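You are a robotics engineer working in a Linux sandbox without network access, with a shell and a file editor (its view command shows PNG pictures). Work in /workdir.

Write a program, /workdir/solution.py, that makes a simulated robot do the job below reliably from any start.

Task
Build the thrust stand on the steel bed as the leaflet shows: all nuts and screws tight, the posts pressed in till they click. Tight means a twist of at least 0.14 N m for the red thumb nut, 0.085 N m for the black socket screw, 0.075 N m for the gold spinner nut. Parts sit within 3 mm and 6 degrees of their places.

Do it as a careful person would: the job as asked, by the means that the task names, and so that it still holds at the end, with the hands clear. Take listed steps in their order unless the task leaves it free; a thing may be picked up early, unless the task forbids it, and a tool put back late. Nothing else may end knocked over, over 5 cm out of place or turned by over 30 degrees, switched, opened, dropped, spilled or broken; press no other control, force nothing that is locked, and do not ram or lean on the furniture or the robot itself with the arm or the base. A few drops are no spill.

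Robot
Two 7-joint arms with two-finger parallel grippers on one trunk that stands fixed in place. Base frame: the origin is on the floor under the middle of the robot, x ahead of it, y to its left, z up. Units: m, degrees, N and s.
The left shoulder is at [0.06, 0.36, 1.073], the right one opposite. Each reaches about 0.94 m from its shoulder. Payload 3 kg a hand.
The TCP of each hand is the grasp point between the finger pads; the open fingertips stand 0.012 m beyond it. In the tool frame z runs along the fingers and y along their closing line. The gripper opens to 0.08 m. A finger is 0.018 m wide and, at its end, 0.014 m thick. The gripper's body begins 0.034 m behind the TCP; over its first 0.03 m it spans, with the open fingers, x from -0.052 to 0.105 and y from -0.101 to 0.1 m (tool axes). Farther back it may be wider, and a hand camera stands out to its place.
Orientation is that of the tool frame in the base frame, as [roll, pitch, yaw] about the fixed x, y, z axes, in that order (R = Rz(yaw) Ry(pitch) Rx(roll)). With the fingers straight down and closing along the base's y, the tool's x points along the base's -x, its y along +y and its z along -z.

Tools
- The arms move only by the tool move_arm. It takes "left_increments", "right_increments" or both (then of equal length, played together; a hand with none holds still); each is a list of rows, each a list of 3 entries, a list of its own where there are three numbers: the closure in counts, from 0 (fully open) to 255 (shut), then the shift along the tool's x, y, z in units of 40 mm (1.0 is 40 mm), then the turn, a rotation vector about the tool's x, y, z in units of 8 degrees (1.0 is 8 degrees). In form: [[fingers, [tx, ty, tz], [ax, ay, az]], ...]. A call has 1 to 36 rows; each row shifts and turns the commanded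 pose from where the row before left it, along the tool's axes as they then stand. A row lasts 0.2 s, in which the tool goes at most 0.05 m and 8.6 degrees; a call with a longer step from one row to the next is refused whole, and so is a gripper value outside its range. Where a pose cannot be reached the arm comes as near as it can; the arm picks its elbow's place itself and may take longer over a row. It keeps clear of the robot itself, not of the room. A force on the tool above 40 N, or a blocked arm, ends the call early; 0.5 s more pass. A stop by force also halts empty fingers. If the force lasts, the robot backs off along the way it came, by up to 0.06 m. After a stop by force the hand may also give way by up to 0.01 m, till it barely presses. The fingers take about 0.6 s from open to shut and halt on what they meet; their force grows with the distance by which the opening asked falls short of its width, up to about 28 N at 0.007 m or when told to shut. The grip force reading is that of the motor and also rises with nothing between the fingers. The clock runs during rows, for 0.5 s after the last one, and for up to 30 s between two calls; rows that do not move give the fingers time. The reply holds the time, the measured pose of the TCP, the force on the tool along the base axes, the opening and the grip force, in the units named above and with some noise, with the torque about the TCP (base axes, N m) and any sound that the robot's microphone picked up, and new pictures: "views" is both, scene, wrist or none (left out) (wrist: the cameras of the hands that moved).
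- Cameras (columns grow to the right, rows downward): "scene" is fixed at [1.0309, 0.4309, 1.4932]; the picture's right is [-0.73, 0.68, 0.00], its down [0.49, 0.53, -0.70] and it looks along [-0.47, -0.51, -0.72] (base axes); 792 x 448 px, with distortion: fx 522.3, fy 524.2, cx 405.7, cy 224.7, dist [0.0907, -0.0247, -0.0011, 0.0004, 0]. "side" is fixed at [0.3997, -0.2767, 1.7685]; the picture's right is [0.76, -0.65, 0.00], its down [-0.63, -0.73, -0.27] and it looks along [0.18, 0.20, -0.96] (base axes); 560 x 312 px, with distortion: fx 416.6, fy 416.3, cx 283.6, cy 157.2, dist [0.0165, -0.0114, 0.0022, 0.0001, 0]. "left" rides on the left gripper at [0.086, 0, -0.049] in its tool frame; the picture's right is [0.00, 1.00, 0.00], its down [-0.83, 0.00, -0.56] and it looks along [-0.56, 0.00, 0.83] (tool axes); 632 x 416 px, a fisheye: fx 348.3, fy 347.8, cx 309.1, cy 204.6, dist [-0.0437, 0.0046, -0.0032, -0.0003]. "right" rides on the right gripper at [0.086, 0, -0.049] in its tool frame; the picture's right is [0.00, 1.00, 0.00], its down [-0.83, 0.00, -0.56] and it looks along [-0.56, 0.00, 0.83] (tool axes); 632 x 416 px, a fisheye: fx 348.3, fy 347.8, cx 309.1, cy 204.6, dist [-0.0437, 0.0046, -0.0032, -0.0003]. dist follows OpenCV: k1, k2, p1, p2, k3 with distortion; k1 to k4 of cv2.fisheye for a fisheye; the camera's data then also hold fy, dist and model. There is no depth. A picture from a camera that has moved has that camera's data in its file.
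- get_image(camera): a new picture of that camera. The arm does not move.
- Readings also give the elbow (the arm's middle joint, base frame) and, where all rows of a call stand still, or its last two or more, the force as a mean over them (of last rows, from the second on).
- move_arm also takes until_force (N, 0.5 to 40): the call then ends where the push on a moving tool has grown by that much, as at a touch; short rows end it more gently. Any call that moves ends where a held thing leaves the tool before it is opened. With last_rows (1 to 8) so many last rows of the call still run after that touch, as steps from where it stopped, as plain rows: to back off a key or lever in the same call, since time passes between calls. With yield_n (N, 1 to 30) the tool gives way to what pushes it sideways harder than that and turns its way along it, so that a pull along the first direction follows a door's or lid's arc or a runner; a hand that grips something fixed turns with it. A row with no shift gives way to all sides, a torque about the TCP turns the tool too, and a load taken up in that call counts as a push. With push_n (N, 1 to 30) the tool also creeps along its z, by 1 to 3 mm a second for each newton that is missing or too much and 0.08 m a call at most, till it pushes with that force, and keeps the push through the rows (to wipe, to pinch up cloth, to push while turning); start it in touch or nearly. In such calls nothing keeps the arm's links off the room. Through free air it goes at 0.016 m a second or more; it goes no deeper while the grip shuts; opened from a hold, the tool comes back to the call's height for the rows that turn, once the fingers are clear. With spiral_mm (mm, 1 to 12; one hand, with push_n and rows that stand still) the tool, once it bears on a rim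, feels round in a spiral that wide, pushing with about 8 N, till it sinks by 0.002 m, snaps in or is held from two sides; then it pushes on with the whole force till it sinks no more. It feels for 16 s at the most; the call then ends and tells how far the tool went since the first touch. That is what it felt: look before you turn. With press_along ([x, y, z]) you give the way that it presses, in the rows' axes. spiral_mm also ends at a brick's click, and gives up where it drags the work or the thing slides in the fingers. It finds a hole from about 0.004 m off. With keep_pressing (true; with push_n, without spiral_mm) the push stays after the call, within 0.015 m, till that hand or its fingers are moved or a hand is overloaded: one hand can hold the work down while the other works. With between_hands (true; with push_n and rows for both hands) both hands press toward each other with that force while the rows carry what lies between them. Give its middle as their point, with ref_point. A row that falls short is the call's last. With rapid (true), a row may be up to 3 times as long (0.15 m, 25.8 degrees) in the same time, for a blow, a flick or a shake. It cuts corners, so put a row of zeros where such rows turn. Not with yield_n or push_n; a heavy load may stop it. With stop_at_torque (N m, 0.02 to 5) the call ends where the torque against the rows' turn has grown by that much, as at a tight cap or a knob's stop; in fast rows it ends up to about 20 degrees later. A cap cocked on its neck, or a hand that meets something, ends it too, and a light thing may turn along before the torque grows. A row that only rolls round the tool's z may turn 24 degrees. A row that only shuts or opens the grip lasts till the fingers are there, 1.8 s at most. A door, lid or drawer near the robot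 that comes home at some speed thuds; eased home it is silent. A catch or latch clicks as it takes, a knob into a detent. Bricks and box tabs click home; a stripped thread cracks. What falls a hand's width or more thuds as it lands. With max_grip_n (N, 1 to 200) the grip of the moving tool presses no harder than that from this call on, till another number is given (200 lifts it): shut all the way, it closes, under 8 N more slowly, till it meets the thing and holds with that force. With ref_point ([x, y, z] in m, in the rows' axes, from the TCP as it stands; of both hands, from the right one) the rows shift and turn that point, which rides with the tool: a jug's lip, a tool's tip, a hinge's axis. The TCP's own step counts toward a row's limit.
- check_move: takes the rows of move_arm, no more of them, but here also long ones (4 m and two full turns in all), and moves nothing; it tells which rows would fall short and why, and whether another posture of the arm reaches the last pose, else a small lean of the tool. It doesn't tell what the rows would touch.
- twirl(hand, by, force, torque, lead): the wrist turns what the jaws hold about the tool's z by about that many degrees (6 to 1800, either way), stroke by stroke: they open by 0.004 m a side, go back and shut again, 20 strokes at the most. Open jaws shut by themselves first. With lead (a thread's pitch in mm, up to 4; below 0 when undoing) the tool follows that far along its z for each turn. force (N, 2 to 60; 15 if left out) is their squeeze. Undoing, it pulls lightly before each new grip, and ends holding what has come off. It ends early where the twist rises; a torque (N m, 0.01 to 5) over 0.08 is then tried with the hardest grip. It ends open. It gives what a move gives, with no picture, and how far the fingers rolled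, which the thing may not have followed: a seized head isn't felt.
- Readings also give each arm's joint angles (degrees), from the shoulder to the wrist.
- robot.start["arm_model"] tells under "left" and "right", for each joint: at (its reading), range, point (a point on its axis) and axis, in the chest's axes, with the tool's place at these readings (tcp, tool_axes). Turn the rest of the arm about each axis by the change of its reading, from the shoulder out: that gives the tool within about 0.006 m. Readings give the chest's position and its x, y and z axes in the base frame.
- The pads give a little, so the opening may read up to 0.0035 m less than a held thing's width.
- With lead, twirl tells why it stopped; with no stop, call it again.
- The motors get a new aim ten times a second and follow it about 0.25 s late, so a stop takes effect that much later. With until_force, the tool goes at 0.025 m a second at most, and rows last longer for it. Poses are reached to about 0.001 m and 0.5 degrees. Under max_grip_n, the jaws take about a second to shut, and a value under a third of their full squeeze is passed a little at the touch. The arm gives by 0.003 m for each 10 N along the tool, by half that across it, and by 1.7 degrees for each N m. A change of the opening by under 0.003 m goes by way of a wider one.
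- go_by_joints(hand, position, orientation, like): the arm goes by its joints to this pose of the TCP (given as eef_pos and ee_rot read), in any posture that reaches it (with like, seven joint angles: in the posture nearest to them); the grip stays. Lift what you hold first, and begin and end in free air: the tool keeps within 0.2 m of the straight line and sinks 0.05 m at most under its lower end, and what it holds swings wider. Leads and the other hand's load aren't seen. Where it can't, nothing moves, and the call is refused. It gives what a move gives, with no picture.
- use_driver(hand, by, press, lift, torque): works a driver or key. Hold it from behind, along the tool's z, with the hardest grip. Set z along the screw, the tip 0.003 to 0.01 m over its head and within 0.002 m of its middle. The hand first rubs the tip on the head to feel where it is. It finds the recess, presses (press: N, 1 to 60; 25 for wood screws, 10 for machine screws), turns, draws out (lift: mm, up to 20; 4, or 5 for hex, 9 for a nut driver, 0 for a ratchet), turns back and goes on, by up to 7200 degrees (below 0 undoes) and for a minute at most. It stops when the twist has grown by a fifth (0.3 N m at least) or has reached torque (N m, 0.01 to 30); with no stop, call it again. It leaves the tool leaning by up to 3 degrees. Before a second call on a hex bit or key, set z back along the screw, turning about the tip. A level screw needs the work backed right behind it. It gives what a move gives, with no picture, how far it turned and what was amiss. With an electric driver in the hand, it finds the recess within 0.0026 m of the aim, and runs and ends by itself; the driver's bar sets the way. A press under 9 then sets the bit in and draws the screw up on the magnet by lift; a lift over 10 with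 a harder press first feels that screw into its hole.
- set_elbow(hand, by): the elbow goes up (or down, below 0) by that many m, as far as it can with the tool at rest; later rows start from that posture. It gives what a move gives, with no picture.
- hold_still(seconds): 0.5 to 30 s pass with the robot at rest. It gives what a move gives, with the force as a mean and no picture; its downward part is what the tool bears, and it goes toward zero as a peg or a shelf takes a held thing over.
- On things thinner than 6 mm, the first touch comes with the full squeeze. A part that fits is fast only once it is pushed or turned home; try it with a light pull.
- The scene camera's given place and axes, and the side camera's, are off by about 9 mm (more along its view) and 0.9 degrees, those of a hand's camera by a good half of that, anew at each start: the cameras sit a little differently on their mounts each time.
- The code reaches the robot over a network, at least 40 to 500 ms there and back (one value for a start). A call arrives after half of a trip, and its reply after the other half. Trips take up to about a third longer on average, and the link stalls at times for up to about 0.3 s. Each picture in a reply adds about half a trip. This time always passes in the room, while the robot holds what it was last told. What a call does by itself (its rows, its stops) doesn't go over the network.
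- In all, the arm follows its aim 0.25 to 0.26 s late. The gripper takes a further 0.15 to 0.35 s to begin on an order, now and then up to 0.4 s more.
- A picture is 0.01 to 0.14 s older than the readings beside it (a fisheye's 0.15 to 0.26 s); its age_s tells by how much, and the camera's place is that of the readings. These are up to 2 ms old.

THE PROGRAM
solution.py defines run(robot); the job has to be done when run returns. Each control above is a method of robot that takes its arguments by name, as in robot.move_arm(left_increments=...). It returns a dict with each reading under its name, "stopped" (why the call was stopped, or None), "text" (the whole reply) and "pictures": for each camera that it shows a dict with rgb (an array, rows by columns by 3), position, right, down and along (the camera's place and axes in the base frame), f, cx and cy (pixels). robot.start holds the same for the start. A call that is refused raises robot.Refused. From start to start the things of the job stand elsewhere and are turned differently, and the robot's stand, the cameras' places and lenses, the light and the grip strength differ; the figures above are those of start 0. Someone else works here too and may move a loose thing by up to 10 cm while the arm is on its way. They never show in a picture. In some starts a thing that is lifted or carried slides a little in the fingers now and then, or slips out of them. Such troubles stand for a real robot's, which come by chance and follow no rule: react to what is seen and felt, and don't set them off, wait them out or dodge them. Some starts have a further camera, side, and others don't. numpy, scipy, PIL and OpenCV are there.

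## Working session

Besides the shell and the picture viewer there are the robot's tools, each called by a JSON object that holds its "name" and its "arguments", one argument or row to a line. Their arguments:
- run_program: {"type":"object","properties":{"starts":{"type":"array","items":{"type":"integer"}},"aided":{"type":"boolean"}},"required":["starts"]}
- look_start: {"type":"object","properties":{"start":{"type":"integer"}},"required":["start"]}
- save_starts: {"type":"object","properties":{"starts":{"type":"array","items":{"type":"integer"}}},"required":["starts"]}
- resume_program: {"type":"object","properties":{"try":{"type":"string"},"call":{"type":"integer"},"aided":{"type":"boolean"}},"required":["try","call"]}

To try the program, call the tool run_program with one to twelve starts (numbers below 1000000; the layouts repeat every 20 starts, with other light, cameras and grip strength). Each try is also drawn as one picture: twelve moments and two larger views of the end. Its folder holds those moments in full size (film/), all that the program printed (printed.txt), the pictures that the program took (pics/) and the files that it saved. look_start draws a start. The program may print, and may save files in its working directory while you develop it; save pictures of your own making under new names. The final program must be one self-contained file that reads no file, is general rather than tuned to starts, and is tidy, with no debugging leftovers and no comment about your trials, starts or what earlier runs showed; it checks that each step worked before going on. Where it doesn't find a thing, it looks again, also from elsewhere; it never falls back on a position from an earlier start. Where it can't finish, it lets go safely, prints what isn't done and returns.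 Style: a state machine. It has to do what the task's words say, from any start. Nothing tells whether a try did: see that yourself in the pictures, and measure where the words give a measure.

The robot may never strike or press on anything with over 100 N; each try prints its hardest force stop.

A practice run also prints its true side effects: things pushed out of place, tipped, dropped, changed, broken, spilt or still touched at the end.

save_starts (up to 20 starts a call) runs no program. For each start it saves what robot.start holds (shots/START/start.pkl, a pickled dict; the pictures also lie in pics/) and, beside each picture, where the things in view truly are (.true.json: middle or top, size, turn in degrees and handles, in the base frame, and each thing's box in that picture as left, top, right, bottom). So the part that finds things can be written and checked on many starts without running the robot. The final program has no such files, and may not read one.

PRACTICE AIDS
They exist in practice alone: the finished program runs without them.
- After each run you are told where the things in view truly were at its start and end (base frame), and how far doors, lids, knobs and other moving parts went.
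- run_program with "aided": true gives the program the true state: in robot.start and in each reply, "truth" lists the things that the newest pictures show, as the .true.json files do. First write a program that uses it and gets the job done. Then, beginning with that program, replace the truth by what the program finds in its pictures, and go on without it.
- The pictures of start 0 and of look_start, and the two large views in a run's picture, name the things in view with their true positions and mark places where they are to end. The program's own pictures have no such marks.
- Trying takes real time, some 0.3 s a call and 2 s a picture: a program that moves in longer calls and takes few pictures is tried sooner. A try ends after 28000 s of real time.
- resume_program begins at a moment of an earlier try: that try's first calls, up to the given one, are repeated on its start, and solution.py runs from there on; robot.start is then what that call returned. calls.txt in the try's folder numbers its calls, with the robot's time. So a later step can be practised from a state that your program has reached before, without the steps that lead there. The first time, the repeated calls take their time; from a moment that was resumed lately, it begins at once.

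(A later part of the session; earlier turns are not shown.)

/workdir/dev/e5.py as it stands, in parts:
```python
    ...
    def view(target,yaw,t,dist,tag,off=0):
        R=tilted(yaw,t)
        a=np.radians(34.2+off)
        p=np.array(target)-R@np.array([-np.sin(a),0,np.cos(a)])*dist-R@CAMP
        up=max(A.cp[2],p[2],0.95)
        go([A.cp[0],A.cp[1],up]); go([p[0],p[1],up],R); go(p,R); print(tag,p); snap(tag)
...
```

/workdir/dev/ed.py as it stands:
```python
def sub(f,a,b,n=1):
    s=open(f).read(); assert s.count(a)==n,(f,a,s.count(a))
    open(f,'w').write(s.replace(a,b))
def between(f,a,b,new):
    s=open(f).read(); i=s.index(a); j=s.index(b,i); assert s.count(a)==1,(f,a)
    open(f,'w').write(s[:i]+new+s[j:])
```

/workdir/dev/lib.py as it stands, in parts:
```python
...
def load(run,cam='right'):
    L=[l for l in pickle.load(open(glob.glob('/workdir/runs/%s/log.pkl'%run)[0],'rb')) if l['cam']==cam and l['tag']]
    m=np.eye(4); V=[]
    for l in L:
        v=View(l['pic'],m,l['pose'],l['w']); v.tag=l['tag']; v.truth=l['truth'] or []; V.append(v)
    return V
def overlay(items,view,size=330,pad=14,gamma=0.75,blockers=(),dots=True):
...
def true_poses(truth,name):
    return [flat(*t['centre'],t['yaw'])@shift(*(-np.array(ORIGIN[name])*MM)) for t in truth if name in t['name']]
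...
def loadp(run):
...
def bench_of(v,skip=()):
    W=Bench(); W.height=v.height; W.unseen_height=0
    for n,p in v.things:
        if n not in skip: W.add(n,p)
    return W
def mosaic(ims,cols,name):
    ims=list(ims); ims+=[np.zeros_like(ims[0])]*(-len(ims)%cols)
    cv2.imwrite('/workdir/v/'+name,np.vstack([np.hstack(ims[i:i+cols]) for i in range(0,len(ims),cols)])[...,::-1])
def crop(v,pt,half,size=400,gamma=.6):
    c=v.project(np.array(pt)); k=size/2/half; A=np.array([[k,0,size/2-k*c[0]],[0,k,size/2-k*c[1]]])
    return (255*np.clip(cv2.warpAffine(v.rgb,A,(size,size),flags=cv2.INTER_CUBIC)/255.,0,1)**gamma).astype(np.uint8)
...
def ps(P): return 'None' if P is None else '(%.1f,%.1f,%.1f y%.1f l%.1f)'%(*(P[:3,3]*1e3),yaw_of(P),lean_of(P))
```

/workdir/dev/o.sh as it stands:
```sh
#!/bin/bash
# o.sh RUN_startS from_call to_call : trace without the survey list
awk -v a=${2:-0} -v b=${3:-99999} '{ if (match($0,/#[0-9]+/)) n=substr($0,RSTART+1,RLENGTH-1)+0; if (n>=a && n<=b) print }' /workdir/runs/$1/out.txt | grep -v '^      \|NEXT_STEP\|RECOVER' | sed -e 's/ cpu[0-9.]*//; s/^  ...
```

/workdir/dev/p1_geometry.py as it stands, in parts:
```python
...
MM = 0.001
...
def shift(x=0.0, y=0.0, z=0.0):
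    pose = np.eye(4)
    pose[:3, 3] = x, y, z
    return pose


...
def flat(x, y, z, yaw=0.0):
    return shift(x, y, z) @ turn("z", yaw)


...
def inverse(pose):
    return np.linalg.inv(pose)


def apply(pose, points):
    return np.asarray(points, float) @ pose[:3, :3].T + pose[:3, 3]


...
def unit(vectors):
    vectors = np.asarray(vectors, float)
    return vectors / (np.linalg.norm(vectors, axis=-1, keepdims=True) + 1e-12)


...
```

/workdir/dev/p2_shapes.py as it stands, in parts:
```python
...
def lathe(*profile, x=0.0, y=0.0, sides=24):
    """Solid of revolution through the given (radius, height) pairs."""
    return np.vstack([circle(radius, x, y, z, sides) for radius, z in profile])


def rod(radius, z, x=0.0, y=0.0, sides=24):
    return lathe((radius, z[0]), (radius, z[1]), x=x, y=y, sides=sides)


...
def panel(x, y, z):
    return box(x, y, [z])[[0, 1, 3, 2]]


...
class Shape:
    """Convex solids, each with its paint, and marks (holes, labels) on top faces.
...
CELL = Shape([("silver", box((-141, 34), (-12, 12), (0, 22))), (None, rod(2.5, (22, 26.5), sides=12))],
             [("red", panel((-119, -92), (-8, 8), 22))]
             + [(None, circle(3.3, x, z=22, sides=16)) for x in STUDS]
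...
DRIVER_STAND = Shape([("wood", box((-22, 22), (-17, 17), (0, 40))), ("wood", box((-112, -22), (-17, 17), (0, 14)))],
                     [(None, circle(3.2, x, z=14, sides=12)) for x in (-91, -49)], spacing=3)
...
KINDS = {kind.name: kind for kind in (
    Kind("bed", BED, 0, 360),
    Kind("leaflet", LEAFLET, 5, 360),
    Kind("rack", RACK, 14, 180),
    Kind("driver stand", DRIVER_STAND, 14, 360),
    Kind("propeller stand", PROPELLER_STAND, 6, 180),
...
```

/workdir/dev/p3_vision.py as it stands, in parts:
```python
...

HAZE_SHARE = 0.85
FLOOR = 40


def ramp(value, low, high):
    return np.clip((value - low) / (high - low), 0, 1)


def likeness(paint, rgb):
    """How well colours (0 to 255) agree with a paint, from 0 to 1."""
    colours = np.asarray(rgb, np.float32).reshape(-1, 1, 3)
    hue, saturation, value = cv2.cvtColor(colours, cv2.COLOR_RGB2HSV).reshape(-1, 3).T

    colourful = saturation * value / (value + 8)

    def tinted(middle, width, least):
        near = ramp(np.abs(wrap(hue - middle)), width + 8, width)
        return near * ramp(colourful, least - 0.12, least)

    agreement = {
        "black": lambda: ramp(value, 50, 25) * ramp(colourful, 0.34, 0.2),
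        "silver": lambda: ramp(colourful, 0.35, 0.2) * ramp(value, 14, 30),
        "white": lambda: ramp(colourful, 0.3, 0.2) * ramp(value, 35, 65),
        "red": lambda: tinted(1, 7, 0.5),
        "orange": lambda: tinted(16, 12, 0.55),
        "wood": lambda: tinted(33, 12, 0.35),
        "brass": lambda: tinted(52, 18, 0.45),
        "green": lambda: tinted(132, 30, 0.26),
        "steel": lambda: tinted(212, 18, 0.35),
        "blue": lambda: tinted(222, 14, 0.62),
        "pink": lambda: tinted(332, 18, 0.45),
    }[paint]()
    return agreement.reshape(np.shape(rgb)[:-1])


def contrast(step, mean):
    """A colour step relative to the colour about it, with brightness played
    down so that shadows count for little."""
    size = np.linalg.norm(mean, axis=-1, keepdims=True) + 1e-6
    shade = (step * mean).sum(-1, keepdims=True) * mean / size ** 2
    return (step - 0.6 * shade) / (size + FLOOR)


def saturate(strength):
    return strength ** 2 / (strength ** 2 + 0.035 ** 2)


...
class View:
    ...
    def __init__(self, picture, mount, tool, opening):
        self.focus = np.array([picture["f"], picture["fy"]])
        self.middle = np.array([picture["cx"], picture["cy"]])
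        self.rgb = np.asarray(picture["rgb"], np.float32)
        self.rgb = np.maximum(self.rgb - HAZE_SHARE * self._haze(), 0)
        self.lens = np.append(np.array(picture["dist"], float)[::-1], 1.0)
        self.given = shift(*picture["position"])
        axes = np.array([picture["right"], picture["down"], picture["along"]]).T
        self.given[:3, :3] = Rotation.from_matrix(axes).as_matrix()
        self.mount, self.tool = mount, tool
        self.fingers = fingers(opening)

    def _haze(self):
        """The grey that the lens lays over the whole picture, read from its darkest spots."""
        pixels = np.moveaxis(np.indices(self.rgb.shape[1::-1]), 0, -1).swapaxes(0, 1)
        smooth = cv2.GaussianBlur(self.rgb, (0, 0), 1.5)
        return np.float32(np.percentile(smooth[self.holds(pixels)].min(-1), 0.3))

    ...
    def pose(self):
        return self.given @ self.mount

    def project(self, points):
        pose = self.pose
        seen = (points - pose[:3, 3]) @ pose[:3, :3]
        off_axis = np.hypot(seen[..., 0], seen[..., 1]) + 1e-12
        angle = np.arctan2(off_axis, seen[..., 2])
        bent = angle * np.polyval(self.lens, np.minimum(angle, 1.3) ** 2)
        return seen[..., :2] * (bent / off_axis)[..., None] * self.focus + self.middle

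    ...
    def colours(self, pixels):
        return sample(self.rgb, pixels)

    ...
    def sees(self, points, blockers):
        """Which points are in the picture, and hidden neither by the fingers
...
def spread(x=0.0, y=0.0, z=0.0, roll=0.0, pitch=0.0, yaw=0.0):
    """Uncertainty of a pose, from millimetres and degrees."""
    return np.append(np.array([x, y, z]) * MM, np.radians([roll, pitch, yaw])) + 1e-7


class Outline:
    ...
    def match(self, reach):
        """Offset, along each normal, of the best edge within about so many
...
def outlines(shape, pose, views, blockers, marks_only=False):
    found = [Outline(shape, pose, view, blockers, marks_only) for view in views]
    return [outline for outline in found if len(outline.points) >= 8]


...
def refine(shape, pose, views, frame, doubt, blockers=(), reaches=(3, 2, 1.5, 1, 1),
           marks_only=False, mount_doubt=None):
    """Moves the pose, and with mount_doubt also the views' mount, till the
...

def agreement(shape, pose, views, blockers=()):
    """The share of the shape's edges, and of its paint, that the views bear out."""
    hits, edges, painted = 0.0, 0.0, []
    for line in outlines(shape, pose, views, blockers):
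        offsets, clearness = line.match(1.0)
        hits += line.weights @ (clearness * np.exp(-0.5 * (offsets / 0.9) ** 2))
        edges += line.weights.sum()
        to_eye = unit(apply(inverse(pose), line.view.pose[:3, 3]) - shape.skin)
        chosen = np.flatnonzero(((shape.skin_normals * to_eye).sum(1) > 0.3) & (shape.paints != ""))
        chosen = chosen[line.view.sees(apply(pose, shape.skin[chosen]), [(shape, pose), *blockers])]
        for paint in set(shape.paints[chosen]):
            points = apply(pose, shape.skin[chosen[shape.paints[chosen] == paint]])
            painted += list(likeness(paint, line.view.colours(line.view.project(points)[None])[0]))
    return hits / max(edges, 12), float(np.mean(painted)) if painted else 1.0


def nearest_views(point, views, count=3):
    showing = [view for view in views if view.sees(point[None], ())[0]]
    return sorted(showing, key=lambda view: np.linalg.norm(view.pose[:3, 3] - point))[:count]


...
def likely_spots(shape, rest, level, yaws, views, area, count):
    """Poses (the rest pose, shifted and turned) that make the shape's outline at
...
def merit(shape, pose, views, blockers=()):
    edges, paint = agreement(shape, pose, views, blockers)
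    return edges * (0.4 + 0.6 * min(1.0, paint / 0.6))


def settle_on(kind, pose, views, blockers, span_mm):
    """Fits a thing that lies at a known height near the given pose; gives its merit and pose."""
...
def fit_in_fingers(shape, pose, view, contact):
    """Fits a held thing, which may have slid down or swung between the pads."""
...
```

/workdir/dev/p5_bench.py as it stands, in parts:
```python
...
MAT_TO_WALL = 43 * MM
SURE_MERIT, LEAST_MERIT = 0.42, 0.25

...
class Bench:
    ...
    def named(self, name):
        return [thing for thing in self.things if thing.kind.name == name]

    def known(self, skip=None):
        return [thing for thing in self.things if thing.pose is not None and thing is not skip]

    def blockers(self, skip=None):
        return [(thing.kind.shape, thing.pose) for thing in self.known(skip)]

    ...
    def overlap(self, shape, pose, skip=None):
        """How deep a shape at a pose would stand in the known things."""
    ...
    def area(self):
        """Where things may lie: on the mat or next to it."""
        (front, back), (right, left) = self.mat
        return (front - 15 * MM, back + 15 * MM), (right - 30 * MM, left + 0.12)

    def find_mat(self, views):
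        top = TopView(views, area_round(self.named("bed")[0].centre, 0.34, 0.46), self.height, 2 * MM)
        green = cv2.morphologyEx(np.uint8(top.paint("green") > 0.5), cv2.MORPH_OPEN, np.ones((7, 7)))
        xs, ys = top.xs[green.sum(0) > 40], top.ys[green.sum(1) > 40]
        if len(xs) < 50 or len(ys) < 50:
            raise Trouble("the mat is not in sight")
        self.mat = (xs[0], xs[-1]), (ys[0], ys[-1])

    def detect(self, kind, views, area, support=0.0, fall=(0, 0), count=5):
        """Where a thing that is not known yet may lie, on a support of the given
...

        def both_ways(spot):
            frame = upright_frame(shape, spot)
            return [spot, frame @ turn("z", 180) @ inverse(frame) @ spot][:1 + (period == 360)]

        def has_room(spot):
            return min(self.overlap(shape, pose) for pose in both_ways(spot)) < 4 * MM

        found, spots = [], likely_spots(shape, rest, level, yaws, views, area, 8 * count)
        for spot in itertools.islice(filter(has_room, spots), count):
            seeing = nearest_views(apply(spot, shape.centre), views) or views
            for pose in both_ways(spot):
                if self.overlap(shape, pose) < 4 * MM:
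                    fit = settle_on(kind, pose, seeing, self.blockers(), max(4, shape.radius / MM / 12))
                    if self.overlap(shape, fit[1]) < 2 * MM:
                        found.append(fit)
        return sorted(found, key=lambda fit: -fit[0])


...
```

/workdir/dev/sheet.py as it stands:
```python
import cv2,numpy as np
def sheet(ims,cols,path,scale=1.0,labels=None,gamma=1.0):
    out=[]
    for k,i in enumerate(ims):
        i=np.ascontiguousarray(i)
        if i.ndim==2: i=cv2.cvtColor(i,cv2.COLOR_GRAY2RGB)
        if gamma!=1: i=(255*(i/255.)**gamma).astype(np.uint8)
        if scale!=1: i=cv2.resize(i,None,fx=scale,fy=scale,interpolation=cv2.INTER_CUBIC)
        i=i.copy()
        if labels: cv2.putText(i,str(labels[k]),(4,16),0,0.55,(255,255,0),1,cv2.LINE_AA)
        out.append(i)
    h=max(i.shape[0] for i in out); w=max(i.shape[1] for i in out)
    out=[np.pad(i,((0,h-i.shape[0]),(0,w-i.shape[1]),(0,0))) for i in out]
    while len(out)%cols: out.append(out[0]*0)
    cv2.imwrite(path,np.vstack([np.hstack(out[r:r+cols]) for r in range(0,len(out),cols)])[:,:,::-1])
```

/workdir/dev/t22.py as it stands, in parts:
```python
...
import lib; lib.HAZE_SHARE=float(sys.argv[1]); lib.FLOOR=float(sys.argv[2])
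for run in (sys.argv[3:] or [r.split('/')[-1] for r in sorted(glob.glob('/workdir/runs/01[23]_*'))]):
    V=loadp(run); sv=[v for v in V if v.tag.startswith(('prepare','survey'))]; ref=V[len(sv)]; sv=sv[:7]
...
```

```bash
cd /workdir/dev; python3 - <<'EOF'
from ed import *
f='p3_vision.py'
sub(f,'HAZE_SHARE = 0.85\nFLOOR = 40\n\n\n','')
sub(f,'(size + FLOOR)','(size + 34)')
sub(f,'HAZE_SHARE * self._haze()','0.88 * self._haze()')
sub(f,'"brass": lambda: tinted(52, 18, 0.45),','"brass": lambda: tinted(58, 22, 0.45) * ramp(saturation + hue / 150, 0.82, 0.94),')
EOF
sed -i 's/^import lib; lib.HAZE.*//; s/sys.argv\[3:\]/sys.argv[1:]/' t22.py
cat > t26.py <<'EOF'
# merits in hover / check / in-hand pictures at the true pose, and at a spot 30 mm off
from lib import *
import collections
S=collections.defaultdict(list)
NM={'spacer':'block','load cell':'cell','thumb nut':'thumb','spinner nut':'spinner'}
for run in sorted(glob.glob('/workdir/runs/01[23]_*')):
    V=loadp(run.split('/')[-1])
    for v in V:
        st,_,part=v.tag.partition(' ')
        if st not in('grip','check','carry') or part=='driver': continue
        k=KINDS[part]; T=true_poses([t for t in v.truth if t.get('tilt',99)<4],NM.get(part,part))
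        if not T: continue
        Q=min(T,key=lambda P:np.linalg.norm(P[:2,3]-v.pose[:2,3]*0-v.tool[:2,3]))
        if np.linalg.norm(apply(Q,k.shape.centre)[:2]-v.tool[:2,3])>.09: continue
        W=bench_of(v); me=[t for t in W.known() if t.kind is k and np.linalg.norm(t.pose[:2,3]-Q[:2,3])<.02]
        bl=W.blockers(me[0] if me else None)
        if v.load: sc,P=fit_in_fingers(k.shape,Q,v,v.load[2]); S['hand '+part].append(sc); continue
        sc,P=settle_on(k,Q,[v],bl,4); S[st+' '+part].append(sc)
        if st=='grip':
            for d in (shift(.035,0),shift(0,-.035)): S['FALSE '+part].append(settle_on(k,d@Q,[v],bl,4)[0])
for k in sorted(S): print('%-18s'%k,len(S[k]),np.percentile(S[k],[0,10,50,90,100]).round(2))
EOF
python3 t22.py > /tmp/a.txt & python3 t26.py; wait; cut -c1-135 /tmp/a.txt
```

```text
FALSE load cell    22 [0.05 0.06 0.12 0.56 0.57]
FALSE motor        8 [0.08 0.08 0.12 0.2  0.25]
FALSE screw        12 [0.   0.03 0.05 0.14 0.19]
FALSE spacer       22 [0.04 0.05 0.1  0.25 0.31]
FALSE thumb nut    36 [0.01 0.02 0.04 0.08 0.1 ]
check load cell    11 [0.72 0.75 0.78 0.83 0.83]
check motor        3 [0.57 0.59 0.67 0.7  0.71]
check screw        6 [0.31 0.31 0.53 0.75 0.79]
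check spacer       11 [0.62 0.66 0.74 0.78 0.8 ]
check thumb nut    53 [0.73 0.78 0.84 0.88 0.94]
grip load cell     11 [0.75 0.8  0.82 0.87 0.87]
grip motor         4 [0.57 0.58 0.58 0.61 0.62]
grip screw         6 [0.67 0.67 0.72 0.77 0.77]
grip spacer        11 [0.65 0.68 0.76 0.79 0.8 ]
grip thumb nut     18 [0.74 0.79 0.85 0.9  0.92]
hand load cell     22 [0.74 0.76 0.79 0.85 0.87]
hand motor         6 [0.5  0.52 0.59 0.7  0.73]
hand screw         13 [0.48 0.53 0.72 0.82 0.88]
hand spacer        22 [0.74 0.76 0.83 0.89 0.91]
hand thumb nut     24 [0.59 0.76 0.87 0.91 0.96]
_start1 guard .85/.10 cell .80/.44 motor .73/.16 block .88/.33 prope .73/.18 thumb .95,.84/.30 spinn .72/.26 screw .51,.76/.47 mat [-23
start11 guard .85/.11 cell .74/.26 motor .67/.14 block .70/.22 prope .75/.17 thumb .81,.87/.32 spinn .76/.19 screw .64,.83/.30 mat [-23
_start2 guard .84/.07 cell .74/.31 motor .74/.09 block .77/.26 prope .71/.18 thumb .80,.87/.32 spinn .76/.00 screw .68,.58/.31 mat [-23
_start3 guard .81/.15 cell .82/.36 motor .71/.14 block .76/.31 prope .74/.17 thumb .93,.80/.34 spinn .68/.15 screw .62,.75/.46 mat [-23
_start0 guard .81/.11 cell .71/.15 motor .69/.09 block .79/.37 prope .68/.18 thumb .78,.79/.29 spinn .61/.19 screw .54,.55/.19 mat [-23
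start10 guard .87/.06 cell .74/.26 motor .64/.12 block .83/.28 prope .75/.17 thumb .85,.74/.33 spinn .68/.15 screw .65,.78/.30 mat [-23
start13 guard .85/.06 cell .71/.38 motor .75/.12 block .79/.20 prope .77/.18 thumb .88,.92/.25 spinn .77/.00 screw .72,.76/.32 mat [-23
start17 guard .81/.10 cell .63/.20 motor .61/.13 block .72/.25 prope .71/.16 thumb .72,.83/.26 spinn .85/.16 screw .65,.78/.26 mat [-23
start18 guard .84/.13 cell .75/.20 motor .69/.19 block .81/.35 prope .75/.17 thumb .87,.81/.27 spinn .78/.13 screw .69,.57/.41 mat [-23
_start5 guard .84/.13 cell .73/.33 motor .72/.10 block .77/.25 prope .74/.17 thumb .78,.75/.28 spinn .65/.16 screw .70,.66/.29 mat [-23
_start6 guard .83/.10 cell .66/.28 motor .60/.12 block .80/.21 prope .74/.17 thumb .84,.76/.25 spinn .70/.00 screw .56,.44/.36 mat [-23
_start9 guard .82/.08 cell .76/.31 motor .67/.23 block .82/.22 prope .72/.16 thumb .72,.81/.30 spinn .61/.18 screw .62,.78/.31 mat [-23
```

```bash
cd /workdir/dev; python3 - <<'EOF'
from ed import *
f='p3_vision.py'
sub(f,'strength ** 2 / (strength ** 2 + 0.035 ** 2)','strength ** 4 / (strength ** 4 + 0.04 ** 4)')
between(f,'def agreement(','def nearest_views','''def agreement(shape, pose, views, blockers=()):
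    """The share of the shape's edges, and of its worst paint, that the views bear out."""
    hits, edges, painted = 0.0, 0.0, {}
    for line in outlines(shape, pose, views, blockers):
        offsets, clearness = line.match(1.0)
        hits += line.weights @ (clearness * np.exp(-0.5 * (offsets / 0.9) ** 2))
        edges += line.weights.sum()
        to_eye = unit(apply(inverse(pose), line.view.pose[:3, 3]) - shape.skin)
        chosen = np.flatnonzero(((shape.skin_normals * to_eye).sum(1) > 0.3) & (shape.paints != ""))
        chosen = chosen[line.view.sees(apply(pose, shape.skin[chosen]), [(shape, pose), *blockers])]
        for paint in set(shape.paints[chosen]):
            pixels = line.view.project(apply(pose, shape.skin[chosen[shape.paints[chosen] == paint]]))
            painted.setdefault(paint, []).extend(likeness(paint, line.view.colours(pixels[None])[0]))
    shares = [np.mean(spots) for spots in painted.values() if len(spots) >= 6]
    return hits / max(edges, 12), float(min(shares, default=1.0))


''')
sub(f,'min(1.0, paint / 0.6)','min(1.0, paint / 0.5)')
EOF
python3 t22.py > /tmp/a.txt & python3 t26.py; wait; cut -c1-130 /tmp/a.txt
```

```text
FALSE load cell    22 [0.02 0.03 0.09 0.22 0.23]
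FALSE motor        8 [0.04 0.04 0.09 0.17 0.24]
FALSE screw        12 [0.   0.   0.01 0.12 0.15]
FALSE spacer       22 [0.02 0.03 0.08 0.26 0.28]
FALSE thumb nut    36 [0.   0.   0.01 0.07 0.09]
check load cell    11 [0.57 0.65 0.78 0.82 0.84]
check motor        3 [0.58 0.61 0.71 0.74 0.74]
check screw        6 [0.2  0.22 0.49 0.77 0.83]
check spacer       11 [0.68 0.68 0.75 0.79 0.82]
check thumb nut    53 [0.75 0.82 0.87 0.91 0.96]
grip load cell     11 [0.68 0.75 0.83 0.88 0.88]
grip motor         4 [0.59 0.59 0.59 0.62 0.63]
grip screw         6 [0.72 0.73 0.77 0.82 0.82]
grip spacer        11 [0.65 0.69 0.79 0.82 0.82]
grip thumb nut     18 [0.75 0.82 0.87 0.93 0.95]
hand load cell     22 [0.69 0.76 0.8  0.87 0.9 ]
hand motor         6 [0.48 0.5  0.57 0.71 0.75]
hand screw         13 [0.49 0.54 0.79 0.83 0.89]
hand spacer        22 [0.76 0.82 0.85 0.92 0.93]
hand thumb nut     24 [0.61 0.8  0.89 0.94 0.97]
_start1 guard .87/.13 cell .82/.18 motor .76/.16 block .89/.35 prope .75/.19 thumb .96,.86/.37 spinn .75/.27 screw .56,.87/.46 mat
start11 guard .87/.10 cell .75/.12 motor .69/.13 block .71/.22 prope .77/.17 thumb .84,.89/.36 spinn .80/.19 screw .69,.88/.31 mat
_start2 guard .86/.10 cell .75/.33 motor .76/.08 block .78/.26 prope .73/.18 thumb .81,.89/.34 spinn .79/.00 screw .77,.64/.32 mat
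_start3 guard .82/.14 cell .83/.39 motor .73/.14 block .78/.34 prope .76/.17 thumb .94,.84/.38 spinn .70/.15 screw .69,.86/.46 mat
_start0 guard .83/.10 cell .62/.14 motor .72/.08 block .82/.40 prope .69/.18 thumb .81,.81/.34 spinn .63/.20 screw .60,.62/.19 mat
start10 guard .89/.05 cell .75/.10 motor .66/.11 block .86/.31 prope .77/.17 thumb .87,.83/.37 spinn .71/.14 screw .74,.88/.31 mat
start13 guard .86/.05 cell .67/.35 motor .78/.12 block .80/.21 prope .78/.18 thumb .89,.94/.28 spinn .81/.00 screw .78,.86/.32 mat
start17 guard .83/.09 cell .45/.14 motor .63/.13 block .73/.26 prope .73/.16 thumb .77,.86/.29 spinn .89/.16 screw .74,.82/.27 mat
start18 guard .86/.13 cell .63/.07 motor .77/.17 block .83/.36 prope .76/.17 thumb .89,.83/.30 spinn .82/.12 screw .78,.62/.73 mat
_start5 guard .85/.13 cell .72/.34 motor .73/.09 block .78/.26 prope .76/.18 thumb .80,.85/.31 spinn .68/.16 screw .81,.74/.30 mat
_start6 guard .85/.10 cell .49/.11 motor .62/.12 block .85/.21 prope .76/.18 thumb .86,.77/.27 spinn .80/.00 screw .65,.48/.40 mat
_start9 guard .84/.06 cell .58/.26 motor .70/.22 block .84/.23 prope .74/.17 thumb .77,.83/.34 spinn .65/.18 screw .70,.84/.32 mat
```

```bash
cd /workdir/dev; python3 - <<'EOF'
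from ed import *
sub('p3_vision.py','''        "red": lambda: tinted(1, 7, 0.5),
''','''        "red": lambda: tinted(1, 7, 0.5),
        "rose": lambda: tinted(1, 10, 0.26),
''')
sub('p2_shapes.py','[("red", panel(','[("rose", panel(')
EOF
cat > t24.py <<'EOF'
from lib import *
ims=[]
for run in ('012_start1','012_start3','013_start18','013_start6'):
    V=loadp(run); sv=[v for v in V if v.tag.startswith(('prepare','survey'))]; ref=V[len(sv)]; sv=sv[:7]
    for name in ('screw',):
        W=bench_of(ref,skip=('screw',)); W.find_mat(sv); k=KINDS[name]
        for sc,P in W.detect(k,sv,W.area(),0,count=12)[:3]:
            c=apply(P,k.shape.centre); nv=nearest_views(c,sv)
            print(run,name,'%.2f'%sc,((c-W.named('bed')[0].centre)*1e3).round(),np.round(agreement(k.shape,P,nv,W.blockers()),2),[len(l.points) for l in outlines(k.shape,P,nv,W.blockers())],[len(l.points) for l in outlines(k.shape,P,nv,[])],[round(merit(k.shape,P,[v],W.blockers()),2) for v in nv])
            ims+=[overlay([(k.shape,P)],v,150,25,.6) for v in (nv+nv)[:3]]
mosaic(ims,9,'a.png')
EOF
python3 t24.py
```

```text
012_start1 screw 0.87 [ 133. -120.  -19.] [0.88 0.49] [46, 46, 34] [46, 46, 34] [np.float64(0.91), np.float64(0.85), np.float64(0.82)]
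012_start1 screw 0.56 [-121. -360.  -19.] [0.85 0.22] [43, 41, 44] [43, 41, 44] [np.float64(0.68), np.float64(0.53), np.float64(0.46)]
012_start1 screw 0.21 [  48. -290.  -19.] [0.52 0.  ] [19, 32, 15] [38, 45, 53] [np.float64(0.27), np.float64(0.16), np.float64(0.24)]
012_start3 screw 0.86 [-230. -169.  -19.] [0.87 0.49] [36, 44, 36] [36, 44, 36] [np.float64(0.84), np.float64(0.8), np.float64(0.82)]
012_start3 screw 0.69 [-161.  145.  -19.] [0.85 0.34] [36, 43, 42] [36, 43, 42] [np.float64(0.9), np.float64(0.6), np.float64(0.46)]
012_start3 screw 0.47 [-171. -290.  -19.] [0.59 0.33] [19, 18, 22] [34, 50, 44] [np.float64(0.17), np.float64(0.47), np.float64(0.8)]
013_start18 screw 0.78 [-152.   38.  -19.] [0.87 0.41] [26, 45, 48] [26, 45, 48] [np.float64(0.93), np.float64(0.77), np.float64(0.55)]
013_start18 screw 0.73 [ -68. -310.  -19.] [0.73 1.  ] [9] [40, 45, 53] [np.float64(0.73), 0.0, 0.0]
013_start18 screw 0.62 [  95. -199.  -19.] [0.89 0.25] [49, 48, 55] [49, 48, 55] [np.float64(0.85), np.float64(0.57), np.float64(0.46)]
013_start6 screw 0.65 [-211. -200.  -19.] [0.71 0.43] [33, 45, 35] [33, 45, 35] [np.float64(0.6), np.float64(0.44), np.float64(0.64)]
013_start6 screw 0.48 [ 154. -135.  -19.] [0.86 0.13] [46, 49, 55] [46, 49, 55] [np.float64(0.77), np.float64(0.37), np.float64(0.35)]
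013_start6 screw 0.40 [ 265. -376.  -19.] [0.4  0.48] [55] [55] [np.float64(0.4)]
```

View /workdir/v/a.png

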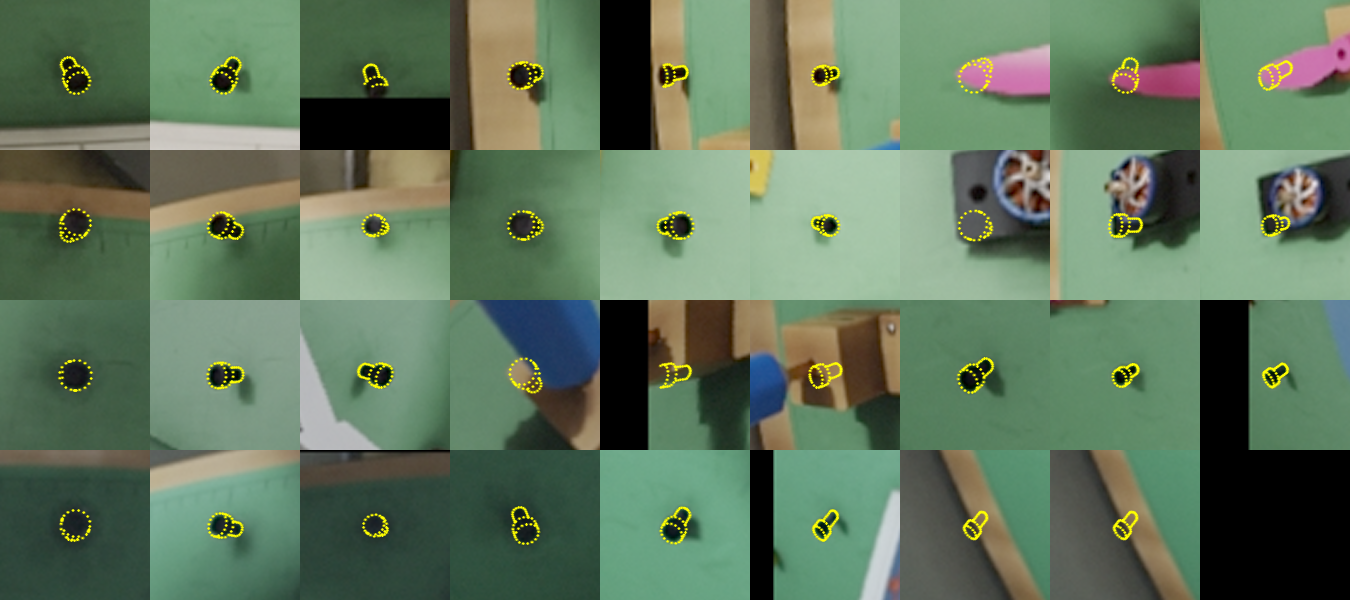

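```bash
cd /workdir/dev; python3 - <<'EOF'
from ed import *
f='p3_vision.py'
sub(f,'ramp(value, 50, 25) * ramp(colourful, 0.34, 0.2)','ramp(value, 65, 38) * ramp(colourful, 0.42, 0.26)')
sub(f,'def nearest_views','''def share_in_sight(shape, pose, views, blockers):
    """How much of the shape's outline the blockers leave to be seen."""
    seen, whole = (sum(len(line.points) for line in outlines(shape, pose, views, others))
                   for others in (blockers, ()))
    return seen / max(whole, 1)


def nearest_views''')
f='p5_bench.py'
sub(f,'''                    fit = settle_on(kind, pose, seeing, self.blockers(), max(4, shape.radius / MM / 12))
                    if self.overlap(shape, fit[1]) < 2 * MM:
                        found.append(fit)
''','''                    score, pose = settle_on(kind, pose, seeing, blockers, max(4, shape.radius / MM / 12))
                    if self.overlap(shape, pose) < 2 * MM:
                        found.append((score * min(1, 0.3 + share_in_sight(shape, pose, seeing, blockers)), pose))
''')
sub(f,'        found, spots = [], likely_spots(shape, rest, level, yaws, views, area, 8 * count)\n','        found, blockers = [], self.blockers()\n        spots = likely_spots(shape, rest, level, yaws, views, area, 8 * count)\n')
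EOF
python3 t22.py > /tmp/a.txt & python3 t26.py; wait; cut -c1-130 /tmp/a.txt
```

```text
FALSE load cell    22 [0.02 0.03 0.09 0.22 0.23]
FALSE motor        8 [0.05 0.05 0.13 0.19 0.25]
FALSE screw        12 [0.   0.01 0.02 0.13 0.18]
FALSE spacer       22 [0.02 0.03 0.08 0.26 0.28]
FALSE thumb nut    36 [0.   0.   0.01 0.07 0.09]
check load cell    11 [0.75 0.78 0.8  0.85 0.85]
check motor        3 [0.58 0.61 0.71 0.74 0.74]
check screw        6 [0.2  0.22 0.49 0.77 0.83]
check spacer       11 [0.68 0.68 0.75 0.79 0.82]
check thumb nut    53 [0.75 0.82 0.87 0.91 0.96]
grip load cell     11 [0.78 0.81 0.83 0.88 0.88]
grip motor         4 [0.59 0.59 0.59 0.62 0.63]
grip screw         6 [0.72 0.73 0.77 0.82 0.82]
grip spacer        11 [0.65 0.69 0.79 0.82 0.82]
grip thumb nut     18 [0.75 0.82 0.87 0.93 0.95]
hand load cell     22 [0.76 0.78 0.8  0.87 0.9 ]
hand motor         6 [0.48 0.5  0.57 0.71 0.75]
hand screw         13 [0.49 0.54 0.79 0.83 0.89]
hand spacer        22 [0.76 0.82 0.85 0.92 0.93]
hand thumb nut     24 [0.61 0.8  0.89 0.94 0.97]
_start1 guard .87/.13 cell .82/.18 motor .76/.16 block .89/.35 prope .75/.19 thumb .96,.86/.26 spinn .75/.27 screw .63,.88/.43 mat
start11 guard .87/.10 cell .75/.12 motor .69/.18 block .71/.22 prope .77/.17 thumb .84,.89/.27 spinn .80/.19 screw .69,.88/.33 mat
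_start2 guard .86/.10 cell .75/.33 motor .76/.09 block .78/.26 prope .73/.18 thumb .81,.89/.26 spinn .79/.00 screw .88,.84/.32 mat
_start3 guard .82/.14 cell .83/.39 motor .73/.15 block .78/.34 prope .76/.17 thumb .94,.84/.28 spinn .70/.15 screw .82,.87/.45 mat
_start0 guard .83/.10 cell .74/.14 motor .72/.12 block .82/.40 prope .69/.18 thumb .81,.81/.26 spinn .63/.20 screw .82,.77/.19 mat
start10 guard .89/.05 cell .75/.10 motor .66/.11 block .86/.31 prope .77/.17 thumb .87,.83/.27 spinn .71/.14 screw .87,.88/.35 mat
start13 guard .86/.05 cell .73/.38 motor .78/.15 block .80/.21 prope .78/.18 thumb .89,.94/.20 spinn .81/.00 screw .78,.83/.34 mat
start17 guard .83/.09 cell .65/.14 motor .63/.14 block .73/.26 prope .73/.16 thumb .77,.86/.21 spinn .81/.16 screw .83,.82/.39 mat
start18 guard .86/.13 cell .77/.07 motor .77/.13 block .83/.36 prope .76/.17 thumb .89,.83/.22 spinn .82/.12 screw .87,.72/.32 mat
_start5 guard .85/.13 cell .74/.34 motor .73/.09 block .78/.26 prope .76/.18 thumb .80,.85/.23 spinn .68/.16 screw .88,.89/.32 mat
_start6 guard .85/.10 cell .66/.11 motor .62/.20 block .85/.21 prope .76/.18 thumb .86,.77/.20 spinn .80/.00 screw .71,.65/.32 mat
_start9 guard .84/.06 cell .78/.32 motor .70/.24 block .84/.23 prope .74/.17 thumb .77,.83/.24 spinn .65/.18 screw .82,.84/.37 mat
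```

```bash
cd /workdir/dev; python3 - <<'EOF'
from ed import *
sub('p5_bench.py','SURE_MERIT, LEAST_MERIT = 0.42, 0.25','SURE_MERIT, LEAST_MERIT = 0.5, 0.3')
EOF
./o.sh 013_start17 50 200 | head -30
cat > t27.py <<'EOF'
from lib import *
V=loadp('013_start17'); ims=[]
for v in V:
    T=[t for t in v.truth if t['name'].endswith('driver') or 'hex' in t['name']]
    if v.tag.endswith('driver') and T and len(ims)<8:
        print(v.n,v.tag,T[0]['centre'],T[0]['yaw'],T[0].get('tilt'),T[0]['size'])
        c=np.array(T[0]['centre'])+[0,0,.04]; d=np.linalg.norm(c-v.pose[:3,3]); ims.append(crop(v,c,.05/d*348,360,.6))
mosaic(ims,4,'a.png')
EOF
python3 t27.py
```

```text
#59 t146 GRIP driver sb0.0
grasp right tool(508.5,-477.0,860.8 y142.7 l0.0) [0. 0. 4.] open41
#61 holder 0.25 (508.4,-476.9,740.6 y-89.8 l1.5) rel  driver err(-0.9,1.3,-2.9) yaw0.0 tl0
!! #61 Trouble the driver is no longer where it was
#62 t152 LOCATE driver sb1.0
#66 candidates 0.10(489.8,-458.3,739.8 y-0.0 l0.0) 0.07(655.3,-569.9,752.5 y41.3 l90.0) 0.07(353.5,-569.3,752.5 y178.8 l90.0)
#79 candidates 0.25(620.8,-447.9,752.8 y-0.0 l0.0) 0.10(515.4,-227.1,762.5 y-91.5 l90.0) 0.09(515.3,-175.4,762.5 y89.4 l90.0)
#83 candidates 0.05(620.3,-447.2,739.8 y-0.0 l0.0)
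#83 examine 0.05 (620.3,-447.2,739.8 y-0.0 l0.0) driver err(112.3,29.8,-3.7) yaw0.0 tl0
!! #83 Trouble the driver can't be found
#84 t199 LOCATE driver sb4.0
#89 candidates 0.12(488.4,-461.5,739.8 y0.0 l0.0) 0.10(346.5,-563.3,752.5 y-22.8 l90.0) 0.09(489.6,-557.3,752.5 y0.9 l90.0)
#102 candidates 0.25(620.8,-448.5,752.8 y0.0 l0.0) 0.10(515.5,-226.9,762.5 y-87.9 l90.0) 0.09(515.3,-214.3,762.5 y-90.8 l90.0)
#106 candidates 0.04(620.8,-448.0,739.8 y0.0 l0.0)
#106 examine 0.04 (620.8,-448.0,739.8 y0.0 l0.0) driver err(112.8,29.0,-3.7) yaw0.0 tl0
!! #106 Trouble the driver can't be found
#107 t248 LOCATE driver sb7.0
#112 candidates 0.12(486.9,-463.2,739.8 y-0.0 l0.0) 0.10(347.2,-563.2,752.5 y-37.0 l90.0) 0.09(489.4,-557.0,752.5 y1.1 l90.0)
#125 candidates 0.10(515.5,-227.3,762.5 y-89.3 l90.0) 0.10(621.3,-440.4,752.8 y-0.0 l0.0) 0.09(515.4,-214.7,762.5 y-90.0 l90.0)
!! #125 Trouble the driver can't be found
#125 t282 LOCATE driver sb10.0
#130 candidates 0.11(483.7,-592.2,752.5 y-160.2 l90.0) 0.10(343.2,-572.0,752.5 y6.5 l90.0) 0.10(341.1,-592.2,752.5 y-7.2 l90.0)
#143 candidates 0.28(621.2,-448.0,752.8 y0.0 l0.0) 0.10(515.2,-226.9,762.5 y-85.9 l90.0) 0.09(515.3,-214.4,762.5 y-91.4 l90.0)
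#147 candidates 0.04(633.1,-447.4,739.8 y0.0 l0.0)
#147 examine 0.04 (633.1,-447.4,739.8 y0.0 l0.0) driver err(125.1,29.6,-3.7) yaw0.0 tl0
!! #147 Trouble the driver can't be found
#147 t340 GIVE_UP driver sb13.0
END t344
61 grip driver [0.508, -0.477, 0.815] -90.0 0 [0.026, 0.023, 0.143]
64 locate driver [0.508, -0.477, 0.815] -90.0 0 [0.026, 0.023, 0.143]
66 locate driver [0.508, -0.477, 0.815] -90.0 0 [0.026, 0.023, 0.143]
68 locate driver [0.508, -0.477, 0.815] -90.0 0 [0.026, 0.023, 0.143]
71 locate driver [0.508, -0.477, 0.815] -90.0 0 [0.026, 0.023, 0.143]
77 locate driver [0.508, -0.477, 0.815] -90.0 0 [0.026, 0.023, 0.143]
79 locate driver [0.508, -0.477, 0.815] -90.0 0 [0.026, 0.023, 0.143]
81 locate driver [0.508, -0.477, 0.815] -90.0 0 [0.026, 0.023, 0.143]
```

View /workdir/v/a.png

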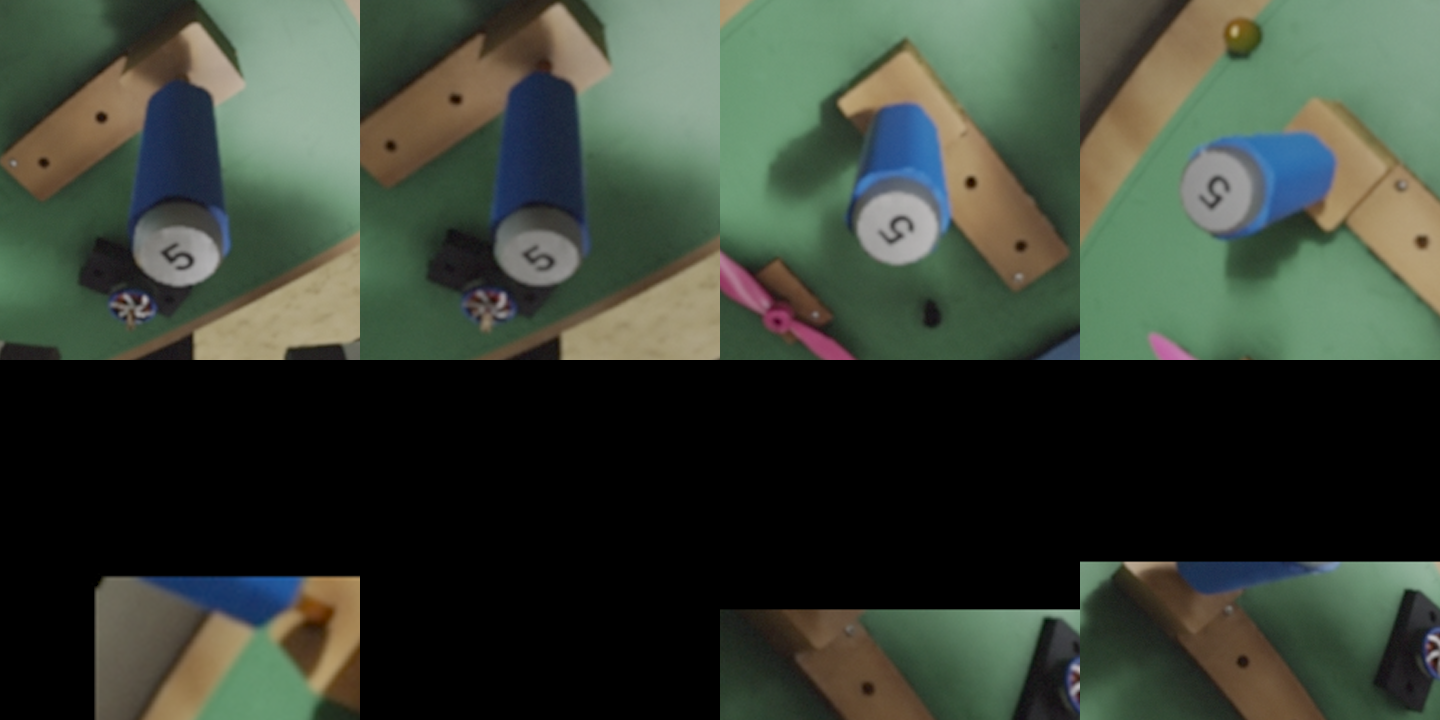

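```bash
cd /workdir/dev; cat > t28.py <<'EOF'
from lib import *
D=[]
for run in ('013_start17','013_start18','013_start5','012_start1','013_start0'):
    V=loadp(run); W=bench_of(V[-1] if '17' not in run else V[15],skip=('driver',))
    T=[t for v in V for t in v.truth if t['name'].endswith('driver')][0]
    P=flat(*T['centre'],T['yaw'])@shift(z=-.0715)
    c=apply(P,(0,0,.11)); vs=nearest_views(c,[v for v in V if v.n<150],8 if '17' in run else 3)
    D.append([P,vs,[b for b in W.blockers() if b[0] is DRIVER_STAND]]); print(run,ps(P),ps(W.named('driver stand')[0].pose),len(vs))
def mk(p): return Shape([(None,rod(p['rs'],(0,p['z0']),sides=12)),("blue",lathe((p['r0'],p['z0']),(p['r'],p['z1']),(p['r'],p['z2']),(p['r3'],p['z3']),sides=6)),(None,lathe((p['rc'],p['z3']),(p['rc'],p['z4']),(p['rt'],143)))],spacing=3)
p=dict(rs=2.8,z0=60,r0=9,z1=65,r=13,z2=134,r3=12,z3=136,rc=11,z4=142,rt=10.5)
def score(p):
    s=mk(p); return np.mean([agreement(s,P,vs,bl)[0] for P,vs,bl in D])
for it in range(3):
    s=mk(p)
    for d in D: d[0]=refine(s,d[0],d[1],d[0],spread(.7,.7,.01,.3,.3,.01),d[2])
    for k in p:
        best=max((score({**p,k:p[k]+d}),d) for d in np.array((-2,-1,0,1,2))*(1 if k[0]=='z' else .35)*(1,.7,.4)[it] if not(k=='z4' and p[k]+d>142.8) and not (k=='z2' and p[k]+d>p['z3']-.2) and not (k=='z3' and p[k]+d<p['z2']+.2))
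        p[k]+=best[1]
    print(round(best[0],3),{k:round(float(v),1) for k,v in p.items()},flush=True)
s=mk(p); mosaic([overlay([(s,P)],v,300,10,.6,bl) for P,vs,bl in D for v in vs[:4]][:15],5,'a.png')
for P,vs,bl in D: print([round(float(merit(s,P,[v],bl)),2) for v in vs])
EOF
python3 t28.py
```

```text
013_start17 (508.0,-477.0,743.5 y-90.0 l0.0) (508.0,-480.6,739.7 y-89.9 l0.0) 8
013_start18 (458.0,-627.0,743.5 y-90.0 l0.0) (457.5,-626.8,739.7 y-90.1 l0.0) 2
013_start5 (508.0,-427.0,743.5 y-90.0 l0.0) (508.4,-426.6,739.6 y-89.6 l0.0) 3
012_start1 (558.0,-427.0,743.5 y-90.0 l0.0) (557.8,-426.4,739.8 y-89.8 l0.0) 2
013_start0 (658.0,-427.0,743.5 y-90.0 l0.0) (658.3,-427.3,739.5 y-89.8 l0.0) 2
0.655 {'rs': 2.8, 'z0': 60.0, 'r0': 8.7, 'z1': 67.0, 'r': 13.0, 'z2': 135.0, 'r3': 12.0, 'z3': 138.0, 'rc': 10.3, 'z4': 142.0, 'rt': 9.8}
0.695 {'rs': 2.8, 'z0': 61.4, 'r0': 8.2, 'z1': 67.0, 'r': 12.8, 'z2': 135.0, 'r3': 12.2, 'z3': 138.0, 'rc': 10.8, 'z4': 142.0, 'rt': 9.8}
0.735 {'rs': 2.9, 'z0': 61.4, 'r0': 7.9, 'z1': 67.0, 'r': 12.8, 'z2': 134.2, 'r3': 12.5, 'z3': 138.4, 'rc': 10.8, 'z4': 142.0, 'rt': 9.8}
[0.59, 0.68, 0.7, 0.68, 0.58, 0.69, 0.7, 0.69]
[0.75, 0.68]
[0.75, 0.76, 0.73]
[0.81, 0.84]
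[0.73, 0.72]
```

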